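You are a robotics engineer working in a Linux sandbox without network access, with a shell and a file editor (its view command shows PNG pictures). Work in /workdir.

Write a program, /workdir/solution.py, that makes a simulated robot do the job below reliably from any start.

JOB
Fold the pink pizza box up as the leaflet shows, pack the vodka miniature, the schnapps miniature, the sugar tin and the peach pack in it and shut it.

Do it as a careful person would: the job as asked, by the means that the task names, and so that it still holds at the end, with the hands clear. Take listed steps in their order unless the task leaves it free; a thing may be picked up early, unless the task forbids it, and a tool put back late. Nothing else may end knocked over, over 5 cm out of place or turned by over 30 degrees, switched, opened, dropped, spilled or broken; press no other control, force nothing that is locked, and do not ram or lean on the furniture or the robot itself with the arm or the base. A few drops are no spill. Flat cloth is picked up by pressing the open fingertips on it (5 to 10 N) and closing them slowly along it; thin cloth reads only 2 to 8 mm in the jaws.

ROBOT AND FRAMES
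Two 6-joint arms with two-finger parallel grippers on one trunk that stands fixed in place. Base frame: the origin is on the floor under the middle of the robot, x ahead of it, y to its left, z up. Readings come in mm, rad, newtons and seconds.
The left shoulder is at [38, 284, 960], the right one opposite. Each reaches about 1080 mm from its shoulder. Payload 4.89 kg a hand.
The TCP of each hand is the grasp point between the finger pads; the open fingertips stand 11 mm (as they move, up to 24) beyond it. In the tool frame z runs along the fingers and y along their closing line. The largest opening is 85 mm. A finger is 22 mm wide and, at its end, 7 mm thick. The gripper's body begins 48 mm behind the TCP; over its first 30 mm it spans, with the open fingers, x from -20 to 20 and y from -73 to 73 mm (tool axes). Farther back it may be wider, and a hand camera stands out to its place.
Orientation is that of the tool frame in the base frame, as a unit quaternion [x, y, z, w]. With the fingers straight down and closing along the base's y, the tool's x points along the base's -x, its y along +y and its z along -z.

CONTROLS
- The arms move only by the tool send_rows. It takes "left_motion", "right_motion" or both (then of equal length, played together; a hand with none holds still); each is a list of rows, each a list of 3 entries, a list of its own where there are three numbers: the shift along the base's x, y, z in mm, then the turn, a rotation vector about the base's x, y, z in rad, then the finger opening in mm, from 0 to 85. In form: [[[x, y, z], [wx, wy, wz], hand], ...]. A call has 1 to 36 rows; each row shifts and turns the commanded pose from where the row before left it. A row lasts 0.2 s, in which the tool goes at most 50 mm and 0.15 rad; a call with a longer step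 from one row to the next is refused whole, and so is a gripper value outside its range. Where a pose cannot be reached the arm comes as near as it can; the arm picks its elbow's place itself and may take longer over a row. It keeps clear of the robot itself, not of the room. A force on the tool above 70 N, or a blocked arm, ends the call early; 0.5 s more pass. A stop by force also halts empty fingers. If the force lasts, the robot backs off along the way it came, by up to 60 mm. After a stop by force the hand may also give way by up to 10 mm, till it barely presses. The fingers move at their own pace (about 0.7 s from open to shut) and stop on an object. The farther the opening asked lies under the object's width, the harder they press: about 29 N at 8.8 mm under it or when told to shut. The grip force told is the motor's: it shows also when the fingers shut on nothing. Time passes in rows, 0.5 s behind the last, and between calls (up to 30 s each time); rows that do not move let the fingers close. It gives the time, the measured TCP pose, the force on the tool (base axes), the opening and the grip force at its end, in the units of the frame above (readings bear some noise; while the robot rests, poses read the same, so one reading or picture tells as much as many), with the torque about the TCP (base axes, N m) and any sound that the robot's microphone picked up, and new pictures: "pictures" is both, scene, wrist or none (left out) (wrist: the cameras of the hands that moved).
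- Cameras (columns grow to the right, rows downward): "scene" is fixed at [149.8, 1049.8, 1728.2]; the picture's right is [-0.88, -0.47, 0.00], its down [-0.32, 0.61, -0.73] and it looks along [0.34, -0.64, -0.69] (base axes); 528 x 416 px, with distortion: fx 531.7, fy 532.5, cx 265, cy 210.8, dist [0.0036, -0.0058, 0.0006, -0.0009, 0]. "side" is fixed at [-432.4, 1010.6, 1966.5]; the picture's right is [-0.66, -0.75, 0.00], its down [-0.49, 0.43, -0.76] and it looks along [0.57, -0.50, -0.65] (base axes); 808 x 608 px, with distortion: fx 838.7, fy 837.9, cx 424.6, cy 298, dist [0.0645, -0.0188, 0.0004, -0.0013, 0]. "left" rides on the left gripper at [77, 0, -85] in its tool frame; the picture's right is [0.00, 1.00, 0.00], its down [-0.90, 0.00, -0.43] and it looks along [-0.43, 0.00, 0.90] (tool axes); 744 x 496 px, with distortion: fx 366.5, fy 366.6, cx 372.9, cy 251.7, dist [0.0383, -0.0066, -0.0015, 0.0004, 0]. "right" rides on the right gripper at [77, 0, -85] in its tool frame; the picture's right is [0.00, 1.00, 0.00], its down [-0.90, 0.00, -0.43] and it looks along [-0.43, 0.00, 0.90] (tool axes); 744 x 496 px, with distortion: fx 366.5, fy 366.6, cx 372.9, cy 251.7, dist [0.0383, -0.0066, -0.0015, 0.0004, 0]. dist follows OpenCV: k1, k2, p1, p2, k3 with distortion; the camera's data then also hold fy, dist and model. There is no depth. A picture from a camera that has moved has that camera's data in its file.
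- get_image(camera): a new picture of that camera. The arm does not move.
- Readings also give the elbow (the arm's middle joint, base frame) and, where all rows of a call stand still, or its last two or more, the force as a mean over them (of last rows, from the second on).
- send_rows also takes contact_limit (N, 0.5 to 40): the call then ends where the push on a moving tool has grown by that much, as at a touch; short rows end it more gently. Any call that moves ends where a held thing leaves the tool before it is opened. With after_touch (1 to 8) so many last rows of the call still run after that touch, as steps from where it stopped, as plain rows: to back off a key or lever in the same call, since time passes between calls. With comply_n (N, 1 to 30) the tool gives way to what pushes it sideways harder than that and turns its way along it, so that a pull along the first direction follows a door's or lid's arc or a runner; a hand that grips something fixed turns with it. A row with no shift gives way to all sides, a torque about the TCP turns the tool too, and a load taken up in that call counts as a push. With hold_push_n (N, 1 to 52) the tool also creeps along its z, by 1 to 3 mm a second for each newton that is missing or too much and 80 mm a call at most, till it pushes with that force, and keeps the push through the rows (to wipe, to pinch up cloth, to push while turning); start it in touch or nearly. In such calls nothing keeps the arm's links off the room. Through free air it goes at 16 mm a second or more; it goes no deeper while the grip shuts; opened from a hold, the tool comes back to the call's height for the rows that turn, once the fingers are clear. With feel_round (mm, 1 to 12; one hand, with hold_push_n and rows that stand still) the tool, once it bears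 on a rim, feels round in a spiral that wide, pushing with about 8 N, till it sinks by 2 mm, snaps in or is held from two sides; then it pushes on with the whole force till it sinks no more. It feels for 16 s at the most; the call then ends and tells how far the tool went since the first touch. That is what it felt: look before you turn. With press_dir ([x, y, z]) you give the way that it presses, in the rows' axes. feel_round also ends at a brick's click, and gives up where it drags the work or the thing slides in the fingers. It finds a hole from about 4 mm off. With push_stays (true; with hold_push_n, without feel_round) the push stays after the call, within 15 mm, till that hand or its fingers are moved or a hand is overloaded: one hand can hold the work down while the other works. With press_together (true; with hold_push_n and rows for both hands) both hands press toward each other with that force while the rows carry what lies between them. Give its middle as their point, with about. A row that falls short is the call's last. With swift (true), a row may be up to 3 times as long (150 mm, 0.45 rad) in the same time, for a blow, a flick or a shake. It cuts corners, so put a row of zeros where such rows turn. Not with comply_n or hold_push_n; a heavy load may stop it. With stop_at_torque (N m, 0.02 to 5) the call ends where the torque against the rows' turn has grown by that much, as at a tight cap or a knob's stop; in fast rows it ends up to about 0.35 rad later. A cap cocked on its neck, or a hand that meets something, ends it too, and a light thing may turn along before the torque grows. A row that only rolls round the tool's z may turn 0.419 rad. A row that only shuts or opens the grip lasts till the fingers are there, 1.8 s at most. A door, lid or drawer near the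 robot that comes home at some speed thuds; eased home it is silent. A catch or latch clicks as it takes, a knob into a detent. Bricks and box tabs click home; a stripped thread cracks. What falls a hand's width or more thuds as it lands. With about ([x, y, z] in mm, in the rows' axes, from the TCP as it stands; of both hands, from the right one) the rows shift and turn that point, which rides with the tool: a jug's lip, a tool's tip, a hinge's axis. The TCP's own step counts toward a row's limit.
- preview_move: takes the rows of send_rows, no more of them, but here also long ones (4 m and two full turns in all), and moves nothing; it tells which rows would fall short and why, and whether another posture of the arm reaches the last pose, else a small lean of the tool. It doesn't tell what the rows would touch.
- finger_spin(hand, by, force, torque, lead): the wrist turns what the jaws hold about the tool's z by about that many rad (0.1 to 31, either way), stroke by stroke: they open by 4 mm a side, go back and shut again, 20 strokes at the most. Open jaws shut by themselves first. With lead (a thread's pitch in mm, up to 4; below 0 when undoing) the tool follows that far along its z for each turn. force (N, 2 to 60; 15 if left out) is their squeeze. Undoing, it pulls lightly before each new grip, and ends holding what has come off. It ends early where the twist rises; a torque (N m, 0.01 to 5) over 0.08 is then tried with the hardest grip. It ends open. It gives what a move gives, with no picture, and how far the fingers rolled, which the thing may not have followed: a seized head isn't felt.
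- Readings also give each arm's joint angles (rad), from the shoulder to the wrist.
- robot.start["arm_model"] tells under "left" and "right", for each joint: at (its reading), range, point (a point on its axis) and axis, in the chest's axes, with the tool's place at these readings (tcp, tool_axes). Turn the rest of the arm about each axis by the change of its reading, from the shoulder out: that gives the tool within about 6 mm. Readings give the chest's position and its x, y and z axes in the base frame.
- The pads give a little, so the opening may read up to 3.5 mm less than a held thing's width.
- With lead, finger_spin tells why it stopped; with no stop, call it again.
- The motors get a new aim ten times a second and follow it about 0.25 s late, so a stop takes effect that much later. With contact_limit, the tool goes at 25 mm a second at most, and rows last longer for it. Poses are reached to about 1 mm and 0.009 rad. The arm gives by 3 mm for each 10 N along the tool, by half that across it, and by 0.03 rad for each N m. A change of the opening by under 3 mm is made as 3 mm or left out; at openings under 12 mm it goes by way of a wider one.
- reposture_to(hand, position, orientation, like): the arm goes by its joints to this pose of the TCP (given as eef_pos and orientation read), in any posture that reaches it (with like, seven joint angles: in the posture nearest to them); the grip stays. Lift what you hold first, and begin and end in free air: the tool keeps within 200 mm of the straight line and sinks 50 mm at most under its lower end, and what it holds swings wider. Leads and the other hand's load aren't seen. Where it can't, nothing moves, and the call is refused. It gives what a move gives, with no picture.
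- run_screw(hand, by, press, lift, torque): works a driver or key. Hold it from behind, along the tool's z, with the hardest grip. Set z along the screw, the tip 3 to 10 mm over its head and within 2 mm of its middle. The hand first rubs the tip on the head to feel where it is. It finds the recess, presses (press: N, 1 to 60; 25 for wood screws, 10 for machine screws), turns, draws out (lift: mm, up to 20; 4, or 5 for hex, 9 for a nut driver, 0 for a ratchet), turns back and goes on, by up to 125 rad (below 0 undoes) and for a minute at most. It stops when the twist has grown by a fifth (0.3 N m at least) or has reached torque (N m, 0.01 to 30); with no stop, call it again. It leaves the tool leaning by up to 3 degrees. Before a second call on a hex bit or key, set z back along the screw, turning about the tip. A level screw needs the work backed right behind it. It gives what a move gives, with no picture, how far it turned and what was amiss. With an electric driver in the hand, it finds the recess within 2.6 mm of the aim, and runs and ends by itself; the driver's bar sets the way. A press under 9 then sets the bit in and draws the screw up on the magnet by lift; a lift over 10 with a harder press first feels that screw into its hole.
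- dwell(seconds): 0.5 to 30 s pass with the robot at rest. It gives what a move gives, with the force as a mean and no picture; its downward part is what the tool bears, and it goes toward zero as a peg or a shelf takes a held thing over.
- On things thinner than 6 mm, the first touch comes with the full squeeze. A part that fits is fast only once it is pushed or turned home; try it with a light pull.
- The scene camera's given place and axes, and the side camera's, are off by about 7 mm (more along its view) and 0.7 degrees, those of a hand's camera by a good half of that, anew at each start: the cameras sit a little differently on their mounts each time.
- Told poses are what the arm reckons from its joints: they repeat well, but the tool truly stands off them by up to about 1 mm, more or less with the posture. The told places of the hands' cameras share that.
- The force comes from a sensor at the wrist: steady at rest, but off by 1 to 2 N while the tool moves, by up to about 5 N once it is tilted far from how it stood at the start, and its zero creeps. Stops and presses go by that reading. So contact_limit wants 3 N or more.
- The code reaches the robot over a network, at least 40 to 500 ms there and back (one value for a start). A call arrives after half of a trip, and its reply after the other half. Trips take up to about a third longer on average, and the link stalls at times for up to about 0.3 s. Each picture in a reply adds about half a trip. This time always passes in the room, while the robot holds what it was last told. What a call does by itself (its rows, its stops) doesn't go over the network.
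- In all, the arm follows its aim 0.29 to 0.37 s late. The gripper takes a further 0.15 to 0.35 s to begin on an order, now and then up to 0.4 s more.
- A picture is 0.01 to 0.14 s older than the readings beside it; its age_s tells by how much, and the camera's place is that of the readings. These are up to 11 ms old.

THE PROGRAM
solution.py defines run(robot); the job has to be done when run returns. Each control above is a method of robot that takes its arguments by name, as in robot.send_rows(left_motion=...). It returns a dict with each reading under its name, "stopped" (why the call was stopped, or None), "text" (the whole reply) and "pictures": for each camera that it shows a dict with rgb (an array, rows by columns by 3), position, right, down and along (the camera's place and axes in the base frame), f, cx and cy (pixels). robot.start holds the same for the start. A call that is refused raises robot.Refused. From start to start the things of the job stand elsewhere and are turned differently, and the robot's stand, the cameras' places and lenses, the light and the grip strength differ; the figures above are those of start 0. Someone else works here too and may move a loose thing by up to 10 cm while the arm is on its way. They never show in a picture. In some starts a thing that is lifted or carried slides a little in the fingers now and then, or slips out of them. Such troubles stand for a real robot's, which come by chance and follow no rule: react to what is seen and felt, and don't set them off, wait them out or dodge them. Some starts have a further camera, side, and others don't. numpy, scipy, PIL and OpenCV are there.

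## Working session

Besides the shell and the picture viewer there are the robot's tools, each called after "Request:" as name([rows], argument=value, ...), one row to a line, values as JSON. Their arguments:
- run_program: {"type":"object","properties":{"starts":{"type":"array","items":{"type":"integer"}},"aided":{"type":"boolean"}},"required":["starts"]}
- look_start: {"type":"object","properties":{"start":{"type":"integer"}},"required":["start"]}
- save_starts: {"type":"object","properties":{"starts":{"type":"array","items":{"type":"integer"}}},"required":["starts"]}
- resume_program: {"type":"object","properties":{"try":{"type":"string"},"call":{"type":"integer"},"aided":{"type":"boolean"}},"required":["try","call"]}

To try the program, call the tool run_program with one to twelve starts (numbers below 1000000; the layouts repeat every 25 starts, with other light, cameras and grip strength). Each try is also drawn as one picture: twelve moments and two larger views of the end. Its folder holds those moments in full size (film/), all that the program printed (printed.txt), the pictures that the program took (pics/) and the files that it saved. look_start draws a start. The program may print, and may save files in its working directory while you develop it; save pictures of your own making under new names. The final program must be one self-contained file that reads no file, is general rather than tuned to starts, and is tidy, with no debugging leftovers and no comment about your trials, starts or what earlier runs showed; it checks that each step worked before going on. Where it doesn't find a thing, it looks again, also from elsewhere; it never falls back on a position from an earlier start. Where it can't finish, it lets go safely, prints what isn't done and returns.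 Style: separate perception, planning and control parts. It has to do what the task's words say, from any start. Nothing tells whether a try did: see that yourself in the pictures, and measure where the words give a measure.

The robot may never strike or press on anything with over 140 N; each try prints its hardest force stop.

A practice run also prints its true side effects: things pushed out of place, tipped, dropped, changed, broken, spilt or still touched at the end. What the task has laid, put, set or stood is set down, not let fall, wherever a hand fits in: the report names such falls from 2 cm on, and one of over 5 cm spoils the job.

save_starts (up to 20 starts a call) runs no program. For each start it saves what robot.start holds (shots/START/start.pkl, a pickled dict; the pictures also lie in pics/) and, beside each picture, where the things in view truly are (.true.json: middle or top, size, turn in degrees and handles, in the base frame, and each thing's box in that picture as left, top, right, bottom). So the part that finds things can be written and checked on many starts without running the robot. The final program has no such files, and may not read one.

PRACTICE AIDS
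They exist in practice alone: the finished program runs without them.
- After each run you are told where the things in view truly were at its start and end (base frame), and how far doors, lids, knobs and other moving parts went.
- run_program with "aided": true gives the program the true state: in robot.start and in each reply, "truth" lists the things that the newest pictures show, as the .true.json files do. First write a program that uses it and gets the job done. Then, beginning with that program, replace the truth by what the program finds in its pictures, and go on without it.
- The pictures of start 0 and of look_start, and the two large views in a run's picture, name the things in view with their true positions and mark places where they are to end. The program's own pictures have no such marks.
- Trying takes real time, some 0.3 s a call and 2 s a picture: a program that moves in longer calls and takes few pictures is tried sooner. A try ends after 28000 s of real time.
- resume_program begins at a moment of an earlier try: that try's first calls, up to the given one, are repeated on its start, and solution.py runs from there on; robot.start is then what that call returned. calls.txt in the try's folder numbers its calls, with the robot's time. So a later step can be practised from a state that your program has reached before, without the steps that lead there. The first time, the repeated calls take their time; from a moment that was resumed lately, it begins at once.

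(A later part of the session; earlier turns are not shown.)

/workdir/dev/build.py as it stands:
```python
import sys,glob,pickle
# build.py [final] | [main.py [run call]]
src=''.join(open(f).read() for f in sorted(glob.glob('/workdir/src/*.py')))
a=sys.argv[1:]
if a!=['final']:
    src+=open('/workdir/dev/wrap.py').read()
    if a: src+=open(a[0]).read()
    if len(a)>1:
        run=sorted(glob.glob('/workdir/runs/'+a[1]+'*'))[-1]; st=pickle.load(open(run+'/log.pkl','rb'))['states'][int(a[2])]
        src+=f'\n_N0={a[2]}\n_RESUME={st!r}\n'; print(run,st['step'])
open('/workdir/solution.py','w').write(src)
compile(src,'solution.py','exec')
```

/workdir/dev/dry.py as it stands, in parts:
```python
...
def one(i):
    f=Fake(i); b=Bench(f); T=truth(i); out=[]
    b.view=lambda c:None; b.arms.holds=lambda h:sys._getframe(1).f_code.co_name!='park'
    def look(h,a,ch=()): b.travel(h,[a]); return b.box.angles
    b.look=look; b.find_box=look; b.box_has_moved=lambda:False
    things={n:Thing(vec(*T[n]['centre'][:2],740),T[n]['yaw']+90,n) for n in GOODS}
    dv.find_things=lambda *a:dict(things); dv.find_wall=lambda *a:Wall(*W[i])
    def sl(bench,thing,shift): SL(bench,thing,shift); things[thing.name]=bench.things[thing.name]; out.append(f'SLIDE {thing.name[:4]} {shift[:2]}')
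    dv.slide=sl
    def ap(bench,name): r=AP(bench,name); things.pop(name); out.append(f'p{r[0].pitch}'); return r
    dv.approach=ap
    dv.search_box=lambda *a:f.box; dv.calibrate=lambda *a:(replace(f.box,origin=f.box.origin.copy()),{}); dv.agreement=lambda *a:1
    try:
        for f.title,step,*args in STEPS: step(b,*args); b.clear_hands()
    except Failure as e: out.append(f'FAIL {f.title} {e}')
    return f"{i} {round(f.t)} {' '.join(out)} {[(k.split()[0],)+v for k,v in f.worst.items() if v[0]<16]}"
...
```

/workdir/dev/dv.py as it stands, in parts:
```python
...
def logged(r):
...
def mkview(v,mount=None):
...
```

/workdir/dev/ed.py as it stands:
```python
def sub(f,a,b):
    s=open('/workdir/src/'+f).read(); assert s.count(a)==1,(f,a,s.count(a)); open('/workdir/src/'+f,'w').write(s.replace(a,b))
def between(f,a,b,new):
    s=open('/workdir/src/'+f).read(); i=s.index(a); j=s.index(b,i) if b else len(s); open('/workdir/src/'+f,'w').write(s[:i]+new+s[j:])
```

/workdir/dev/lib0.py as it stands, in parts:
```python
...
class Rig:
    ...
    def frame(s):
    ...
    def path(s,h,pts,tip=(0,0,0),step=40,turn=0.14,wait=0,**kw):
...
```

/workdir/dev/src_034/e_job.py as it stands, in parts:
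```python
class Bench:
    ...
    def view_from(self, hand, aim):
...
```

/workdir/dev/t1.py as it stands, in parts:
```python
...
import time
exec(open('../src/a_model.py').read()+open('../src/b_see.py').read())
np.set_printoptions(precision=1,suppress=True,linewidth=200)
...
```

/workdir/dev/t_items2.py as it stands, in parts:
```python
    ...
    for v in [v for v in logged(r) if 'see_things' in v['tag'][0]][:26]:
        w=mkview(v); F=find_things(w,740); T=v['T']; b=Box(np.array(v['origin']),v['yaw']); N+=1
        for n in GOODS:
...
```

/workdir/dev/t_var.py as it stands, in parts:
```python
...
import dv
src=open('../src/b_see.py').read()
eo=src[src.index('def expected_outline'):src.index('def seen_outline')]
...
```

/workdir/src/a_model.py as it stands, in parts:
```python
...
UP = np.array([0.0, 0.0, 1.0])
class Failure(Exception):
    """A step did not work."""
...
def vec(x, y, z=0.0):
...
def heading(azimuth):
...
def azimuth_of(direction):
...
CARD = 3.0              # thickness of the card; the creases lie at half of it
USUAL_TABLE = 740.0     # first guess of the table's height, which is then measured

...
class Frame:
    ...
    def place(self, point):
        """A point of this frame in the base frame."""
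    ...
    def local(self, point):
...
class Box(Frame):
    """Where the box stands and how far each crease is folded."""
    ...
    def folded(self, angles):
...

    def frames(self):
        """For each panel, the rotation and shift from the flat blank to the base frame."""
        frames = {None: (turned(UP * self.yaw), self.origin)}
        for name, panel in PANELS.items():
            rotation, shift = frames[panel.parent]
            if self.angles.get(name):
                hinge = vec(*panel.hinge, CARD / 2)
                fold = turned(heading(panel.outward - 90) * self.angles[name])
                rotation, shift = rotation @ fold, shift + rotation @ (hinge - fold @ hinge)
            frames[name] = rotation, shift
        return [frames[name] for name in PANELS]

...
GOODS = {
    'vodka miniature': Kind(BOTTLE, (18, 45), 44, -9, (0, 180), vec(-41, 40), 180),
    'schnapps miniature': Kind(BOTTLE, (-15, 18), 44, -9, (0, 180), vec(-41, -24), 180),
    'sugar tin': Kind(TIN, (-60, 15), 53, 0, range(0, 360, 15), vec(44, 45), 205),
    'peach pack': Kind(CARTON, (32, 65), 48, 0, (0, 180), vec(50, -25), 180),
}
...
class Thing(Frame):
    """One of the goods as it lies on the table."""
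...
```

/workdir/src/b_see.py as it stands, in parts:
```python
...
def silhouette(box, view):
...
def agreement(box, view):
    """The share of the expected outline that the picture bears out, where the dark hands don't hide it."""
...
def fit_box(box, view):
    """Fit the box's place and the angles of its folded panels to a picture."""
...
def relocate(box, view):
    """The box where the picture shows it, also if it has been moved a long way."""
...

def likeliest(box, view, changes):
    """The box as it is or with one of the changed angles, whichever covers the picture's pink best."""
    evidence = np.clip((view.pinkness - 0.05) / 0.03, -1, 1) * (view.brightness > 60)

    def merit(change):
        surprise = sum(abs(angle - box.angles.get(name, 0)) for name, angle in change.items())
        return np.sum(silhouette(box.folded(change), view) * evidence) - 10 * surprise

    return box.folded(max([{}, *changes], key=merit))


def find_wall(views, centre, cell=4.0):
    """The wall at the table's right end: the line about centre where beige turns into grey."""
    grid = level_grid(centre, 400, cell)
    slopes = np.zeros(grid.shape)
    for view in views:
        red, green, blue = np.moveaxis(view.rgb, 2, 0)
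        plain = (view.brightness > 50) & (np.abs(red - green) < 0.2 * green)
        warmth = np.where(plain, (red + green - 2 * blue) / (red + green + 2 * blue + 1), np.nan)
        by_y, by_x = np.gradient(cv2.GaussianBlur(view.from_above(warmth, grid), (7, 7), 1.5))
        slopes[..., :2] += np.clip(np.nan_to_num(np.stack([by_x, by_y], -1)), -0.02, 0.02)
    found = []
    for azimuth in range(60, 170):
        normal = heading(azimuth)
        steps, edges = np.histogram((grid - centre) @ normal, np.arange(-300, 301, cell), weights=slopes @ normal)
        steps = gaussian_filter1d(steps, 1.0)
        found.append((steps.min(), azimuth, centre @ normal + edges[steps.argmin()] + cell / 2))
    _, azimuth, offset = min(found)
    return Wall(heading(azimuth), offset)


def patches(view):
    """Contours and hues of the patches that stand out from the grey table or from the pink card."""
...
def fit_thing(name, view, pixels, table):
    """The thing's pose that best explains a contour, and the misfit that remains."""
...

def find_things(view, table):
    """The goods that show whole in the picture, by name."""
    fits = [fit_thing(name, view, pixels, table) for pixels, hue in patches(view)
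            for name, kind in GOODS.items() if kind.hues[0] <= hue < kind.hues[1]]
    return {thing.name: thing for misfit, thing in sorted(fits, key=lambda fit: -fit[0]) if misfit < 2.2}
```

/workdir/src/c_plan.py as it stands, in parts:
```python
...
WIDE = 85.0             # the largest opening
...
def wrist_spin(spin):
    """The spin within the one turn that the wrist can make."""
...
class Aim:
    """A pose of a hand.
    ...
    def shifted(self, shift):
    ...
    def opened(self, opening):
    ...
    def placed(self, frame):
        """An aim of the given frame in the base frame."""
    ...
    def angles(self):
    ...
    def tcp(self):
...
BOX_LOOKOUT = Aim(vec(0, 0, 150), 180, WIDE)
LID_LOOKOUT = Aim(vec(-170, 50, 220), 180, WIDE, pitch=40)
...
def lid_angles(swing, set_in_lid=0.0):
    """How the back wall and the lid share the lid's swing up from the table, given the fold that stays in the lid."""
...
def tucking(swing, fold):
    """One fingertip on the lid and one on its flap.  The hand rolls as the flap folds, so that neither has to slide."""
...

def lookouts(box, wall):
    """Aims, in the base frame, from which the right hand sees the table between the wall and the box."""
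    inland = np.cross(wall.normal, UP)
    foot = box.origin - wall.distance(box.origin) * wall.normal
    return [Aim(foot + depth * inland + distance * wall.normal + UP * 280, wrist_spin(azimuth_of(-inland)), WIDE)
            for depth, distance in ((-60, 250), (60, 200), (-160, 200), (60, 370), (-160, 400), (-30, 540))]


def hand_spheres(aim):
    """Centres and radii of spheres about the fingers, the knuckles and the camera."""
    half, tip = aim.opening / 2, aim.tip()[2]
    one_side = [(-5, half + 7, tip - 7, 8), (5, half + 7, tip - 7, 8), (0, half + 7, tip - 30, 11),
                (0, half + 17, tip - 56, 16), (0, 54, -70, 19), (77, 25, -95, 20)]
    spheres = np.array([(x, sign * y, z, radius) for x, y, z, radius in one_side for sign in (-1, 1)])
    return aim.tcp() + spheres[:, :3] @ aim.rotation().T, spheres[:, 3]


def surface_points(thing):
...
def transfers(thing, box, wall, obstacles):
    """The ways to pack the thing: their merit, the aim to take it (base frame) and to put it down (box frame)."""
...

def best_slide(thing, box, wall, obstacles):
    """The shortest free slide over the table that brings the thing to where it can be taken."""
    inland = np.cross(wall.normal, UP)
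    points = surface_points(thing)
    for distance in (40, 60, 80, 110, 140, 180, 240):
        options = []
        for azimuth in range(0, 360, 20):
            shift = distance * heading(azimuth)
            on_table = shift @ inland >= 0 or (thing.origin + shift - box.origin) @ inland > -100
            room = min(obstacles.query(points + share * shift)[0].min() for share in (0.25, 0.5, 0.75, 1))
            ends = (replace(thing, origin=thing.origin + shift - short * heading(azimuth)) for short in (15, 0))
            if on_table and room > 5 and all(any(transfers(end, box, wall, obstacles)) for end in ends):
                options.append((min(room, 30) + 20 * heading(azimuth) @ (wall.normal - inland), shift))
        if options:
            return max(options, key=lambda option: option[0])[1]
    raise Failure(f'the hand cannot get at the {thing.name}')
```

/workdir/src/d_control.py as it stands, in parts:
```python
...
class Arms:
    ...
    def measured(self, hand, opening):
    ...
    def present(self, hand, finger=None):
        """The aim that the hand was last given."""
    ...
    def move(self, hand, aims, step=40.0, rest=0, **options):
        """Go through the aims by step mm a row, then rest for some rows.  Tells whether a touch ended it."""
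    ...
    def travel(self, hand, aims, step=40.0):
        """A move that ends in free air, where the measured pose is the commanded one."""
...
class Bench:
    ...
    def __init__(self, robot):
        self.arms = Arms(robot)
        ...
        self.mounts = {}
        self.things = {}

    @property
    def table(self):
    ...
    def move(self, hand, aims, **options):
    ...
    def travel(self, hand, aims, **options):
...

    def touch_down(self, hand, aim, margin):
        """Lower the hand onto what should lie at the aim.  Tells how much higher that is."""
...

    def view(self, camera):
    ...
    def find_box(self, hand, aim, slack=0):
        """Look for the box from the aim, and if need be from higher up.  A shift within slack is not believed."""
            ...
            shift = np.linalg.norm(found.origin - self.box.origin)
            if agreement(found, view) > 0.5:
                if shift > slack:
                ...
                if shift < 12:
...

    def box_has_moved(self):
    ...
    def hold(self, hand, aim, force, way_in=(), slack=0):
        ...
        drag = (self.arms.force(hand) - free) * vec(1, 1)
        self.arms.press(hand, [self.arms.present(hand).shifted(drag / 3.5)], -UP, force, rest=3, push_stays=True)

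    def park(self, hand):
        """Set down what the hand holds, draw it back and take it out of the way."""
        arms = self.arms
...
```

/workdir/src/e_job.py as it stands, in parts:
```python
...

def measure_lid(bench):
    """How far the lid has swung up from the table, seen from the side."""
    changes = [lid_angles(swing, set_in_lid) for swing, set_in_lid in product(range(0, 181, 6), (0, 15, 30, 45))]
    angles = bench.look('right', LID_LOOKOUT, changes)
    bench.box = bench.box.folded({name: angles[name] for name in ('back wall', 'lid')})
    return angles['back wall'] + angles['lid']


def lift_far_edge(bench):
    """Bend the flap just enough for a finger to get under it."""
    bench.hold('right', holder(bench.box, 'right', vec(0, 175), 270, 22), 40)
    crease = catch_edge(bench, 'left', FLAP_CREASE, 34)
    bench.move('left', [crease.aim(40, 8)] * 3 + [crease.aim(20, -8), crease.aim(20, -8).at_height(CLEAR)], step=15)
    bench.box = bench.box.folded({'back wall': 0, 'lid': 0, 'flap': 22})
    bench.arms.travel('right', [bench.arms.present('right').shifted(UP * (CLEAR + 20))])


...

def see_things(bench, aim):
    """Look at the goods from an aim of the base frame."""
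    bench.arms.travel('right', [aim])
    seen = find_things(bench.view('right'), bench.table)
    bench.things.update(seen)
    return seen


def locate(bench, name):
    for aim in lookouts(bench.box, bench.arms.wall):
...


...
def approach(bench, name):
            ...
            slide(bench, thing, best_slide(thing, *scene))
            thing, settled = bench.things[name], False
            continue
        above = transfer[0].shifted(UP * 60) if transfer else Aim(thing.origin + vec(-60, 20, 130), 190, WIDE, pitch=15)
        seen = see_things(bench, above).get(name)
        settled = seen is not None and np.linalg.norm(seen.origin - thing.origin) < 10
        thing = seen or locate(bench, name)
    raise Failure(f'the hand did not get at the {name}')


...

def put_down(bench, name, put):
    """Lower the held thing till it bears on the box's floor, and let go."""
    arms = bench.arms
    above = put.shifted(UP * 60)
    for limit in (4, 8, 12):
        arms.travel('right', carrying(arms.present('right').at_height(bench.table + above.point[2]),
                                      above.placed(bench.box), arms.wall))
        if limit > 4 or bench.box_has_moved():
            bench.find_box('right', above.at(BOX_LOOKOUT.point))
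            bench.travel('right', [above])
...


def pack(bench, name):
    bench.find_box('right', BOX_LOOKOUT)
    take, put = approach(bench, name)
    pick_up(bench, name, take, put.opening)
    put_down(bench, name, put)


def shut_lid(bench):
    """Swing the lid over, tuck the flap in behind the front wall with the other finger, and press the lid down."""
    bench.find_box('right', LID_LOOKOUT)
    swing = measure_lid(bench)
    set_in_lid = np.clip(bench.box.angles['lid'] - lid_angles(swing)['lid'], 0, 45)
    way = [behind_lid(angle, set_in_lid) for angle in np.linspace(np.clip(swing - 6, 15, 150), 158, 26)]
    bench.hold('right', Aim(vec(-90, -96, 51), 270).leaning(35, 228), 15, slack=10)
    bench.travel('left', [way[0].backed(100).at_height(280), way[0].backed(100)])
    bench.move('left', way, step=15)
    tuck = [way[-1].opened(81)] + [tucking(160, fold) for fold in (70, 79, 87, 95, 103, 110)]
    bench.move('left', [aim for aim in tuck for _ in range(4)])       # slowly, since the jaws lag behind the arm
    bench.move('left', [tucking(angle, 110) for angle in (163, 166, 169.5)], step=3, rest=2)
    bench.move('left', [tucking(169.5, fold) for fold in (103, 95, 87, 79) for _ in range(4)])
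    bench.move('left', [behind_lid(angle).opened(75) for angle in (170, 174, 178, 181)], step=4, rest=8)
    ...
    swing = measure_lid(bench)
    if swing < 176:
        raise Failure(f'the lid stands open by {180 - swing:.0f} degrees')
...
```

```bash
cd /workdir; cp -r src dev/src_041; python3 - <<'E'
import sys; sys.path.insert(0,'dev')
from ed import *
sub('d_control.py',"done = max(1, int(re.search(r'stopped in row (\\d+)', text)[1]))","done = int(re.search(r'stopped in row (\\d+)', text)[1]) - 1")
sub('d_control.py',"        self.things = {}\n","        self.things = {}\n        self.packed = {}        # places in the box frame\n")
sub('d_control.py',"""-UP, force, rest=3, push_stays=True)
""","""-UP, force, rest=3, push_stays=True)
        if abs(self.fingertips(hand)[2] - aim.point[2]) > 12:
            raise Failure(f'the {hand} hand does not rest on the box')
""")
sub('d_control.py',"""    def touch_down(self""","""    def fingertips(self, hand):
        \"\"\"Where the fingertips are measured to be.\"\"\"
        aim = self.arms.present(hand)
        return self.box.local(self.arms.measured(hand, aim.opening).tcp + aim.point - aim.tcp())

    def touch_down(self""")
sub('a_model.py',"""    def frames(self):""","""    def contains(self, point):
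        return bool(np.all(np.abs(self.local(point)[:2]) < (101.5, 91.5)))

    def frames(self):""")
between('b_see.py','def likeliest','def find_wall','''def likeliest(box, view, changes):
    """The box with the changed angles that cover the picture's pink best, unless its edges fit better as it is."""
    evidence = np.clip((view.pinkness - 0.05) / 0.03, -1, 1) * (view.brightness > 60)

    def merit(change):
        surprise = sum(abs(angle - box.angles.get(name, 0)) for name, angle in change.items())
        return np.sum(silhouette(box.folded(change), view) * evidence) - 10 * surprise

    change = max([{}, *changes], key=merit)
    if not change:
        return box
    return max(box.folded(change), box, key=lambda each: agreement(fit_box(each, view), view))


''')
between('b_see.py','def find_things',None,'''def find_things(view, table, ignored):
    """The goods that show whole in the picture, by name, but for those at the ignored places."""
    fits = [fit_thing(name, view, pixels, table) for pixels, hue in patches(view)
            for name, kind in GOODS.items() if kind.hues[0] <= hue < kind.hues[1]]
    return {thing.name: thing for misfit, thing in sorted(fits, key=lambda fit: -fit[0])
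            if misfit < 2.2 and all(np.linalg.norm(thing.origin - place) > 25 for place in ignored)}
''')
between('c_plan.py','def best_slide',None,'''def best_slide(thing, box, wall, obstacles):
    """A short slide over the table, well clear of the rest, that brings the thing to where it can be taken."""
    inland = np.cross(wall.normal, UP)
    points = surface_points(thing)
    options = []
    for distance, azimuth in product((40, 60, 80, 110, 140, 180, 240), range(0, 360, 20)):
        shift = distance * heading(azimuth)
        on_table = shift @ inland >= 0 or (thing.origin + shift - box.origin) @ inland > -100
        rooms = [obstacles.query(points + share * shift)[0].min() for share in (0.2, 0.4, 0.6, 0.8, 1)]
        if on_table and min(rooms) > 5:
            merit = min(*rooms, 20) + min(rooms[-1], 30) + 10 * heading(azimuth) @ (wall.normal - inland) - distance / 3
            options.append((merit, distance, azimuth))
    for _, distance, azimuth in sorted(options, reverse=True):
        ends = (replace(thing, origin=thing.origin + length * heading(azimuth)) for length in (distance - 15, distance))
        if all(any(transfers(end, box, wall, obstacles)) for end in ends):
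            return distance * heading(azimuth)
    raise Failure(f'the hand cannot get at the {thing.name}')
''')
between('c_plan.py','def lookouts','def hand_spheres','''def lookouts(box, wall):
    """Aims, in the base frame, from which the right hand sees the table beside the wall, and then the box's inside."""
    inland = np.cross(wall.normal, UP)
    foot = box.origin - wall.distance(box.origin) * wall.normal
    over_table = [Aim(foot + depth * inland + distance * wall.normal + UP * 280, wrist_spin(azimuth_of(-inland)), WIDE)
                  for depth, distance in ((-60, 250), (60, 200), (-160, 200), (60, 370), (-160, 400), (-30, 540))]
    over_box = [Aim(vec(x, y, 150), spin, WIDE) for x, y, spin in ((50, 0, 180), (0, -50, 90), (0, 50, 270))]
    return over_table + [aim.placed(box) for aim in over_box]


''')
between('e_job.py','def see_things','def locate','''def see_things(bench, aim):
    """Look at the goods that are still to be packed, from an aim of the base frame."""
    bench.arms.travel('right', [aim])
    seen = find_things(bench.view('right'), bench.table, [bench.box.place(place) for place in bench.packed.values()])
    bench.things.update(seen)
    return seen


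''')
sub('e_job.py',"""            thing, settled = bench.things[name], False
            continue
""","""            bench.find_box('right', BOX_LOOKOUT)
            thing, settled = bench.things[name], False
            continue
""")
sub('e_job.py',"""        seen = see_things(bench, above).get(name)
        settled = seen is not None and np.linalg.norm(seen.origin - thing.origin) < 10
        thing = seen or locate(bench, name)
""","""        seen = see_things(bench, above).get(name) or locate(bench, name)
        thing, settled = seen, np.linalg.norm(seen.origin - thing.origin) < 10
""")
sub('e_job.py',"""    put_down(bench, name, put)

""","""    put_down(bench, name, put)
    bench.find_box('right', BOX_LOOKOUT)
    bench.things[name] = Thing(bench.box.place(GOODS[name].slot), bench.box.yaw, name)
    see_things(bench, BOX_LOOKOUT.placed(bench.box))
    if not bench.box.contains(bench.things[name].origin):
        raise Failure(f'the {name} lies outside the box')
    bench.packed[name] = bench.box.local(bench.things[name].origin)

""")
sub('e_job.py',"""    bench.move('left', way, step=15)
    tuck = [way[-1].opened(81)] + [tucking(160, fold) for fold in (70, 79, 87, 95, 103, 110)]
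""","""    if bench.box_has_moved():
        raise Failure('the box was moved')
    bench.move('left', way, step=15)
    tuck = [way[-1].opened(81)] + [tucking(160, fold) for fold in (66, 76, 86, 96, 106, 116)]
""")
sub('e_job.py',"tucking(angle, 110)","tucking(angle, 116)")
sub('e_job.py',"(103, 95, 87, 79)","(106, 96, 86, 76)")
E
sed -i 's/find_things(w,740)/find_things(w,740,[])/' dev/t_items2.py
python3 - <<'E'
s=open('/workdir/dev/dry.py').read()
s=s.replace("b.box_has_moved=lambda:False","b.box_has_moved=lambda:False; b.fingertips=lambda h:sys._getframe(1).f_locals['aim'].point")
open('/workdir/dev/dry.py','w').write(s)
E
cat > dev/t_lid.py <<'E'
from dv import *
changes=[lid_angles(s,k) for s,k in product(range(0,181,6),(0,15,30,45))]
for r in sys.argv[1:]:
    out=[]
    for v in logged(r):
        if any('measure_lid' in t for t in v['tag']):
            w=mkview(v); b=Box(np.array(v['origin']),v['yaw'],v['angles']); f=fit_box(likeliest(b,w,changes),w); t=v['true'][2] if v['true'] else {}
            out.append(f"{f.angles['back wall']+f.angles['lid']:.0f}/{t.get('back wall',0):.0f}+{t.get('lid',0):.0f}({agreement(f,w):.2f})")
        elif 'box_has_moved' in v['tag'][0]:
            w=mkview(v); b=Box(np.array(v['origin']),v['yaw'],v['angles']); f=relocate(b,w); out.append(f"m{np.linalg.norm(f.origin-b.origin):.0f}({agreement(f,w):.1f})")
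    print(r,' '.join(out))
E
cd dev; python3 t_lid.py 039_start12 040_start12 041_start11 041_start13 041_start18 041_start1/ 041_start20 041_start6 2>&1 | cut -c1-300
```

```text
039_start12 1/-0+0(0.92) 38/33+6(0.86) m6(0.8) m10(0.8) m8(0.8) m7(0.8) m7(0.7) 28/24+3(0.96) 67/34+33(0.99) 67/34+33(0.99) 51/15+35(0.95) 51/15+35(0.96) 51/13+38(0.94) 51/13+38(0.94) 51/12+39(0.94)
040_start12 28/24+3(0.97) 63/34+29(0.98) 179/36+38(0.35) 75/36+38(0.90)
041_start11 43/36+7(0.80) m3(1.0) m2(1.0) m2(1.0) m2(0.8) 32/28+4(0.85) 179/87+93(0.99) 85/87+93(0.58) 180/88+93(0.99) 85/88+93(0.58) 180/88+93(1.00) 86/88+93(0.58) 180/88+93(0.99)
041_start13 43/36+7(1.16) m0(1.0) m1(0.9) m3(0.9) m3(0.8) 32/28+4(1.10) 181/88+93(1.10) 112/88+93(0.71) 181/88+93(1.21) 127/88+93(0.79) 181/88+93(1.11) 111/88+93(0.78) 182/88+94(1.16)
041_start18 42/36+7(0.82) m3(0.7) m3(0.7)
Traceback (most recent call last):
  File "/workdir/dev/t_lid.py", line 5, in <module>
    for v in logged(r):
             ~~~~~~^^^
  File "/workdir/dev/dv.py", line 8, in logged
    d=rundir(r); L=pickle.load(open(d+'/log.pkl','rb'))['views']
                               ~~~~^^^^^^^^^^^^^^^^^^^
NotADirectoryError: [Errno 20] Not a directory: '/workdir/runs/041_start1/solution.py/log.pkl'
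```

```bash
cd /workdir; python3 - <<'E'
import sys; sys.path.insert(0,'dev')
from ed import *
sub('e_job.py',"""    if bench.box_has_moved():
        raise Failure('the box was moved')
""","")
between('e_job.py','def measure_lid','def lift_far_edge','''def measure_lid(bench):
    """Find the box from the side.  Tells how far its lid has swung up from the table."""
    changes = [lid_angles(swing, set_in_lid) for swing, set_in_lid in product(range(0, 181, 6), (0, 15, 30, 45))]
    for rise in (0, 0, 60):
        view = bench.view_from('right', LID_LOOKOUT.shifted(UP * rise))
        places = bench.box, replace(relocate(bench.box, view), angles=bench.box.angles)
        found = max((fit_box(likeliest(box, view, changes), view) for box in places), key=lambda box: agreement(box, view))
        if agreement(found, view) > 0.6:
            lid = {name: found.angles[name] for name in ('back wall', 'lid')}
            bench.box = replace(found, angles={**bench.box.angles, **lid})
            return sum(lid.values())
    raise Failure('the lid was not made out')


''')
sub('e_job.py',"""    bench.find_box('right', LID_LOOKOUT)
    swing = measure_lid(bench)
    set_in_lid""","""    swing = measure_lid(bench)
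    if swing >= SHUT:
        return
    set_in_lid""")
sub('e_job.py',"if swing < 176:","if swing < SHUT:")
sub('a_model.py',"USUAL_TABLE =","SHUT = 177.0            # swing of the lid, up from the table and over, from which on it counts as shut\nUSUAL_TABLE =")
E
sed -i "s#def rundir(r): return .*#def rundir(r): return '/workdir/runs/'+r if '_' in r else sorted(glob.glob('/workdir/runs/'+r+'*'))[-1]#" dev/dv.py
cat > dev/t_lid.py <<'E'
from dv import *
class B: pass
for r in sys.argv[1:]:
    out=[]
    for v in logged(r):
        if any('measure_lid' in t for t in v['tag']):
            w=mkview(v); b=B(); b.box=Box(np.array(v['origin']),v['yaw'],v['angles']); b.view_from=lambda *a:w; t=v['true'][2] if v['true'] else {}
            try: s=measure_lid(b)
            except Failure: s=-1
            out.append(f"{s:.0f}/{t.get('back wall',0):.0f}+{t.get('lid',0):.0f}({agreement(b.box,w):.2f}"+(f" e{np.hypot(*b.box.local(v['true'][0])[:2]):.0f})" if v['true'] else ')'))
    print(r,' '.join(out))
E
cd dev; python3 t_lid.py 039_start12 040_start12 041_start11 041_start13 041_start18 041_start1 041_start20 041_start6 2>&1 | cut -c1-300; cd ..; sed -i 's/    dv.approach=ap/    dv.approach=ap\n    def ml(bench): bench.travel("right",[LID_LOOKOUT]); return bench.box.angles["lid"]+bench.box.angles["back wall"]\n    dv.measure_lid=ml/' dev/dry.py; timeout 500 python3 dev/dry.py 2>&1 | grep 'shut\|FAIL\|SLIDE\|Error' | cut -c1-200
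```

```text
039_start12 1/-0+0(0.89 e1) 38/33+6(0.70 e1) 28/24+3(0.79 e1) 67/34+33(0.96 e1) 67/34+33(0.96 e2) 51/15+35(0.77 e2) 51/15+35(0.78 e1) 51/13+38(0.77 e2) 51/13+38(0.79 e2) 51/12+39(0.79 e1)
040_start12 28/24+3(0.79 e1) 63/34+29(0.93 e1) 74/36+38(0.87 e1) 75/36+38(0.88 e2)
041_start11 43/36+7(0.76 e3) 32/28+4(0.81 e2) 179/87+93(1.00 e2) -1/87+93(0.54 e3) 180/88+93(0.99 e2) -1/88+93(0.57 e3) 180/88+93(1.00 e2) -1/88+93(0.53 e3) 180/88+93(0.99 e2)
041_start13 43/36+7(1.15 e0) 32/28+4(0.98 e1) 181/88+93(1.08 e0) 111/88+93(0.68 e0) 181/88+93(1.21 e1) 127/88+93(0.78 e1) 181/88+93(1.06 e0) 111/88+93(0.75 e1) 182/88+94(1.13 e0)
041_start18 42/36+7(0.81 e2)
041_start1 42/36+7(0.99 e1) 31/27+4(0.95 e1) 180/88+93(1.21 e1)
041_start20 43/36+7(1.19 e1) 32/28+4(1.14 e1) 181/88+93(1.09 e1) 113/88+93(0.84 e1) 181/88+93(1.26 e1)
041_start6 43/36+7(0.96 e0) 32/28+4(0.87 e1) 180/88+94(1.00 e0)
1 873 p15 p0 p5 SLIDE peac [-56.4  20.5] p25 [('arm', 15, 'fold the left wing>park:9 rcam-w2')]
4 875 p0 p0 SLIDE suga [-37.6  13.7] p30 p30 []
11 864 p0 p5 p0 p10 [('arm', 10, 'fold the left wing>park:9 rcam-w2'), ('arm', 10, 'shut the lid>shut_lid:12 lcam-knuck')]
13 891 SLIDE vodk [-37.6  13.7] p30 p5 p10 SLIDE peac [-131.6   47.9] p20 []
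14 856 p0 p5 p5 p30 [('arm', 8, 'shut the lid>shut_lid:13 lcam-knuck')]
15 856 p0 p0 p15 SLIDE peac [-37.6  13.7] p30 [('arm', 12, 'fold the left wing>park:9 rcam-w2')]
18 911 p0 p10 SLIDE suga [-20.  -34.6] p25 SLIDE peac [-84.3  70.7] p15 [('arm', 11, 'shut the lid>shut_lid:13 lcam-knuck')]
20 877 p0 p10 SLIDE suga [-37.6  13.7] p25 p20 [('arm', 8, 'shut the lid>shut_lid:12 lcam-knuck')]
23 853 p0 p0 p25 p20 [('arm', 12, 'shut the lid>shut_lid:12 lcam-knuck')]
```

```bash
cd /workdir; python3 - <<'E'
import sys; sys.path.insert(0,'dev')
from ed import *
sub('e_job.py',"agreement(found, view) > 0.6","agreement(found, view) > 0.5")
E
python3 dev/build.py
```

```text
(no output)
```

Request:
run_program(starts=[25,27,28,29,30,32,33,34,35,39,40,43], aided=true)

```text
start 25: the program ran to its end; ended at 923 s after 388 calls; force stops 0; side effects: none; picture: runs/042_start25/film.png
truly, at the start (base frame, mm): pink pizza box middle [626.0, 184.0, 741.0], turned 46.0 degrees; vodka miniature middle [709.0, -117.0, 750.0], turned 136.0 degrees; pink pizza box inside top [625.0, 185.0, 743.0], turned 46.0 degrees; schnapps miniature middle [769.0, -263.0, 750.0], turned 128.0 degrees; sugar tin middle [922.0, -61.0, 750.0], turned -158.0 degrees; peach pack middle [816.0, -144.0, 750.0], turned 95.0 degrees; pink pizza box back wall middle [543.0, 265.0, 741.0], turned to -0.0 degrees (shut 90.0, open 0.0); pink pizza box left back ear middle [455.0, 175.0, 741.0], turned to 0.0 degrees (shut 90.0, open 0.0); pink pizza box left side middle [538.0, 94.0, 741.0], turned to 0.0 degrees (shut 90.0, open 0.0); pink pizza box right back ear middle [632.0, 355.0, 741.0], turned to 0.0 degrees (shut 90.0, open 0.0); pink pizza box right side middle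 [715.0, 274.0, 741.0], turned to 0.0 degrees (shut 90.0, open 0.0); pink pizza box lid middle [464.0, 343.0, 741.0], turned to 0.0 degrees (shut 90.0, open 0.0); pink pizza box front wall middle [709.0, 102.0, 741.0], turned to -0.0 degrees (shut 90.0, open 0.0); pink pizza box left lid wing middle [380.0, 263.0, 741.0], turned to 0.0 degrees (shut 90.0, open 0.0); pink pizza box right lid wing middle [543.0, 428.0, 741.0], turned to 0.0 degrees (shut 90.0, open 0.0); pink pizza box wall top middle [729.0, 83.0, 741.0], turned to -0.0 degrees (shut 90.0, open 0.0)
truly, at the end (base frame, mm): pink pizza box middle [625.0, 178.0, 741.0], turned 45.0 degrees; vodka miniature middle [566.0, 176.0, 753.0], turned 135.0 degrees; pink pizza box inside top [624.0, 179.0, 743.0], turned 45.0 degrees; schnapps miniature middle [610.0, 131.0, 753.0], turned 135.0 degrees; sugar tin middle [623.0, 241.0, 753.0], turned -100.0 degrees; peach pack middle [677.0, 197.0, 753.0], turned 135.0 degrees; pink pizza box left side middle [554.0, 106.0, 766.0], turned to 90.2 degrees (shut 90.0, open 0.0); pink pizza box left lid wing middle [555.0, 113.0, 770.0], turned to 94.6 degrees (shut 90.0, open 0.0); pink pizza box left front ear middle [637.0, 65.0, 766.0], turned to 89.6 degrees (shut 90.0, open 0.0); pink pizza box left back ear middle [510.0, 188.0, 766.0], turned to 89.4 degrees (shut 90.0, open 0.0); pink pizza box wall top middle [688.0, 116.0, 791.0], turned to 89.6 degrees (shut 90.0, open 0.0); pink pizza box lid flap middle [682.0, 121.0, 767.0], turned to 86.1 degrees (shut 90.0, open 0.0); pink pizza box inner wall middle [685.0, 118.0, 766.0], turned to 89.5 degrees (shut 90.0, open 0.0); pink pizza box front wall middle [690.0, 113.0, 766.0], turned to 89.4 degrees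 (shut 90.0, open 0.0); pink pizza box lid middle [620.0, 183.0, 789.0], turned to 93.6 degrees (shut 90.0, open 0.0); pink pizza box right back ear middle [614.0, 293.0, 766.0], turned to 89.5 degrees (shut 90.0, open 0.0)
truly, parts that move: pink pizza box back wall turns from 90 (shut) to 0 (open) degrees: -0 at the start, -0 to 90.5 on the way, 87.5 at the end; pink pizza box left back ear turns from 90 (shut) to 0 (open) degrees: 0 at the start, -39.1 to 155.5 on the way, 89.4 at the end; pink pizza box left side turns from 90 (shut) to 0 (open) degrees: 0 at the start, 0 to 149.4 on the way, 90.2 at the end; pink pizza box right back ear turns from 90 (shut) to 0 (open) degrees: 0 at the start, -42.5 to 154.2 on the way, 89.5 at the end; pink pizza box right side turns from 90 (shut) to 0 (open) degrees: 0 at the start, 0 to 150.3 on the way, 90.3 at the end; pink pizza box lid turns from 90 (shut) to 0 (open) degrees: 0 at the start, 0 to 93.7 on the way, 93.6 at the end; pink pizza box front wall turns from 90 (shut) to 0 (open) degrees: -0 at the start, -0 to 90.7 on the way, 89.4 at the end; pink pizza box left lid wing turns from 90 (shut) to 0 (open) degrees: 0 at the start, 0 to 160.6 on the way, 94.6 at the end
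Trying to pack the vodka miniature: the fingers met something at the vodka miniature.
Trying to pack the sugar tin: the sugar tin slipped out.
The box is folded, packed and shut.
calls 388 cpu 28

start 27: the program ran to its end; ended at 486 s after 197 calls; force stops 1, the hardest at 73 N; side effects: none; picture: runs/042_start27/film.png
truly, at the start (base frame, mm): pink pizza box middle [730.0, 126.0, 741.0], turned 23.0 degrees; vodka miniature middle [959.0, -20.0, 750.0], turned 129.0 degrees; pink pizza box inside top [729.0, 127.0, 743.0], turned 23.0 degrees; schnapps miniature middle [770.0, -223.0, 750.0], turned 35.0 degrees; sugar tin middle [981.0, -220.0, 750.0], turned -5.0 degrees; peach pack middle [878.0, -170.0, 750.0], turned 7.0 degrees; pink pizza box left back ear middle [569.0, 183.0, 741.0], turned to 0.0 degrees (shut 90.0, open 0.0); pink pizza box left side middle [614.0, 77.0, 741.0], turned to 0.0 degrees (shut 90.0, open 0.0); pink pizza box left lid wing middle [533.0, 293.0, 741.0], turned to 0.0 degrees (shut 90.0, open 0.0); pink pizza box back wall middle [685.0, 233.0, 741.0], turned to -0.0 degrees (shut 90.0, open 0.0); pink pizza box lid middle [641.0, 335.0, 741.0], turned to 0.0 degrees (shut 90.0, open 0.0); pink pizza box left front ear middle [660.0, -32.0, 741.0], turned to -0.0 degrees (shut 90.0, open 0.0); pink pizza box inner wall middle [797.0, -32.0, 741.0], turned to 0.0 degrees (shut 90.0, open 0.0); pink pizza box wall top middle [786.0, -7.0, 741.0], turned to -0.0 degrees (shut 90.0, open 0.0); pink pizza box front wall middle [775.0, 19.0, 741.0], turned to -0.0 degrees (shut 90.0, open 0.0); pink pizza box lid flap middle [600.0, 433.0, 741.0], turned to 0.0 degrees (shut 90.0, open 0.0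)
truly, at the end (base frame, mm): pink pizza box middle [723.0, 32.0, 741.0], turned 12.0 degrees; vodka miniature middle [959.0, -20.0, 750.0], turned 129.0 degrees; pink pizza box inside top [722.0, 33.0, 743.0], turned 12.0 degrees; schnapps miniature middle [770.0, -223.0, 750.0], turned 35.0 degrees; sugar tin middle [981.0, -220.0, 750.0], turned -5.0 degrees; peach pack middle [878.0, -170.0, 750.0], turned 7.0 degrees; pink pizza box left side middle [622.0, 11.0, 766.0], turned to 87.1 degrees (shut 90.0, open 0.0); pink pizza box left front ear middle [669.0, -71.0, 767.0], turned to 87.0 degrees (shut 90.0, open 0.0); pink pizza box left back ear middle [581.0, 112.0, 765.0], turned to -45.5 degrees (shut 90.0, open 0.0); pink pizza box inner wall middle [749.0, -97.0, 776.0], turned to 93.1 degrees (shut 90.0, open 0.0); pink pizza box wall top middle [752.0, -108.0, 754.0], turned to 19.2 degrees (shut 90.0, open 0.0); pink pizza box front wall middle [746.0, -82.0, 747.0], turned to 12.7 degrees (shut 90.0, open 0.0); pink pizza box lid flap middle [655.0, 356.0, 775.0], turned to 1.2 degrees (shut 90.0, open 0.0); pink pizza box right front ear middle [813.0, -42.0, 768.0], turned to 86.3 degrees (shut 90.0, open 0.0)
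truly, parts that move: pink pizza box left back ear turns from 90 (shut) to 0 (open) degrees: 0 at the start, -81.2 to 0 on the way, -45.5 at the end; pink pizza box left side turns from 90 (shut) to 0 (open) degrees: 0 at the start, 0 to 147.5 on the way, 87.1 at the end; pink pizza box left lid wing turns from 90 (shut) to 0 (open) degrees: 0 at the start, 0 to 1.4 on the way, 1.4 at the end; pink pizza box back wall turns from 90 (shut) to 0 (open) degrees: -0 at the start, -0 to 40.5 on the way, 4.8 at the end; pink pizza box lid turns from 90 (shut) to 0 (open) degrees: 0 at the start, 0 to 6.8 on the way, 3.4 at the end; pink pizza box left front ear turns from 90 (shut) to 0 (open) degrees: -0 at the start, -30.9 to 153.9 on the way, 87 at the end; pink pizza box inner wall turns from 90 (shut) to 0 (open) degrees: 0 at the start, 0 to 154.7 on the way, 93.1 at the end; pink pizza box wall top turns from 90 (shut) to 0 (open) degrees: -0 at the start, -0 to 61.2 on the way, 19.2 at the end
Trying to lock the front wall: the inner wall sprang back.
Trying to lock the front wall: the right arm fell short: stopped in row 5 (right hand): the force on the tool passed its limit at 73 N (the readings are from after the stop); the commanded pose is now the measured one.
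Trying to lock the front wall: the tabs did not click.
Trying to lock the front wall: the tabs did not click.
Not done: lock the front wall, make room for the lid, fold the right back ear, fold the left back ear, raise the back wall, fold the right wing, fold the left wing, fold the flap, pack the vodka miniature, pack the schnapps miniature, pack the sugar tin, pack the peach pack, shut the lid.
calls 197 cpu 8

start 28: the program ran to its end; ended at 893 s after 370 calls; force stops 0; side effects: none; picture: runs/042_start28/film.png
truly, at the start (base frame, mm): pink pizza box middle [616.0, 260.0, 741.0], turned 14.0 degrees; vodka miniature middle [694.0, 15.0, 750.0], turned 110.0 degrees; pink pizza box inside top [616.0, 262.0, 743.0], turned 14.0 degrees; schnapps miniature middle [704.0, -95.0, 750.0], turned 27.0 degrees; sugar tin middle [859.0, 165.0, 750.0], turned -83.0 degrees; peach pack middle [834.0, 72.0, 750.0], turned 1.0 degrees; pink pizza box left back ear middle [465.0, 340.0, 741.0], turned to 0.0 degrees (shut 90.0, open 0.0); pink pizza box left side middle [494.0, 228.0, 741.0], turned to 0.0 degrees (shut 90.0, open 0.0); pink pizza box back wall middle [587.0, 373.0, 741.0], turned to -0.0 degrees (shut 90.0, open 0.0); pink pizza box left lid wing middle [446.0, 454.0, 741.0], turned to 0.0 degrees (shut 90.0, open 0.0); pink pizza box lid middle [559.0, 480.0, 741.0], turned to 0.0 degrees (shut 90.0, open 0.0); pink pizza box left front ear middle [523.0, 115.0, 741.0], turned to -0.0 degrees (shut 90.0, open 0.0); pink pizza box front wall middle [645.0, 147.0, 741.0], turned to -0.0 degrees (shut 90.0, open 0.0); pink pizza box right back ear middle [709.0, 403.0, 741.0], turned to 0.0 degrees (shut 90.0, open 0.0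); pink pizza box right side middle [738.0, 291.0, 741.0], turned to 0.0 degrees (shut 90.0, open 0.0); pink pizza box wall top middle [652.0, 120.0, 741.0], turned to -0.0 degrees (shut 90.0, open 0.0)
truly, at the end (base frame, mm): pink pizza box middle [637.0, 165.0, 741.0], turned 14.0 degrees; vodka miniature middle [588.0, 196.0, 753.0], turned 104.0 degrees; schnapps miniature middle [603.0, 134.0, 753.0], turned 104.0 degrees; sugar tin middle [669.0, 220.0, 753.0], turned -85.0 degrees; pink pizza box left front ear middle [588.0, 62.0, 766.0], turned to 89.6 degrees (shut 90.0, open 0.0); pink pizza box left side middle [538.0, 141.0, 766.0], turned to 89.6 degrees (shut 90.0, open 0.0); pink pizza box wall top middle [658.0, 79.0, 791.0], turned to 89.0 degrees (shut 90.0, open 0.0); pink pizza box left lid wing middle [543.0, 146.0, 769.0], turned to 93.6 degrees (shut 90.0, open 0.0); pink pizza box front wall middle [659.0, 76.0, 766.0], turned to 89.4 degrees (shut 90.0, open 0.0); pink pizza box inner wall middle [657.0, 83.0, 767.0], turned to 90.2 degrees (shut 90.0, open 0.0); pink pizza box lid flap middle [656.0, 87.0, 766.0], turned to 85.9 degrees (shut 90.0, open 0.0); pink pizza box lid middle [636.0, 172.0, 788.0], turned to 93.9 degrees (shut 90.0, open 0.0); pink pizza box left back ear middle [544.0, 233.0, 766.0], turned to 89.4 degrees (shut 90.0, open 0.0)
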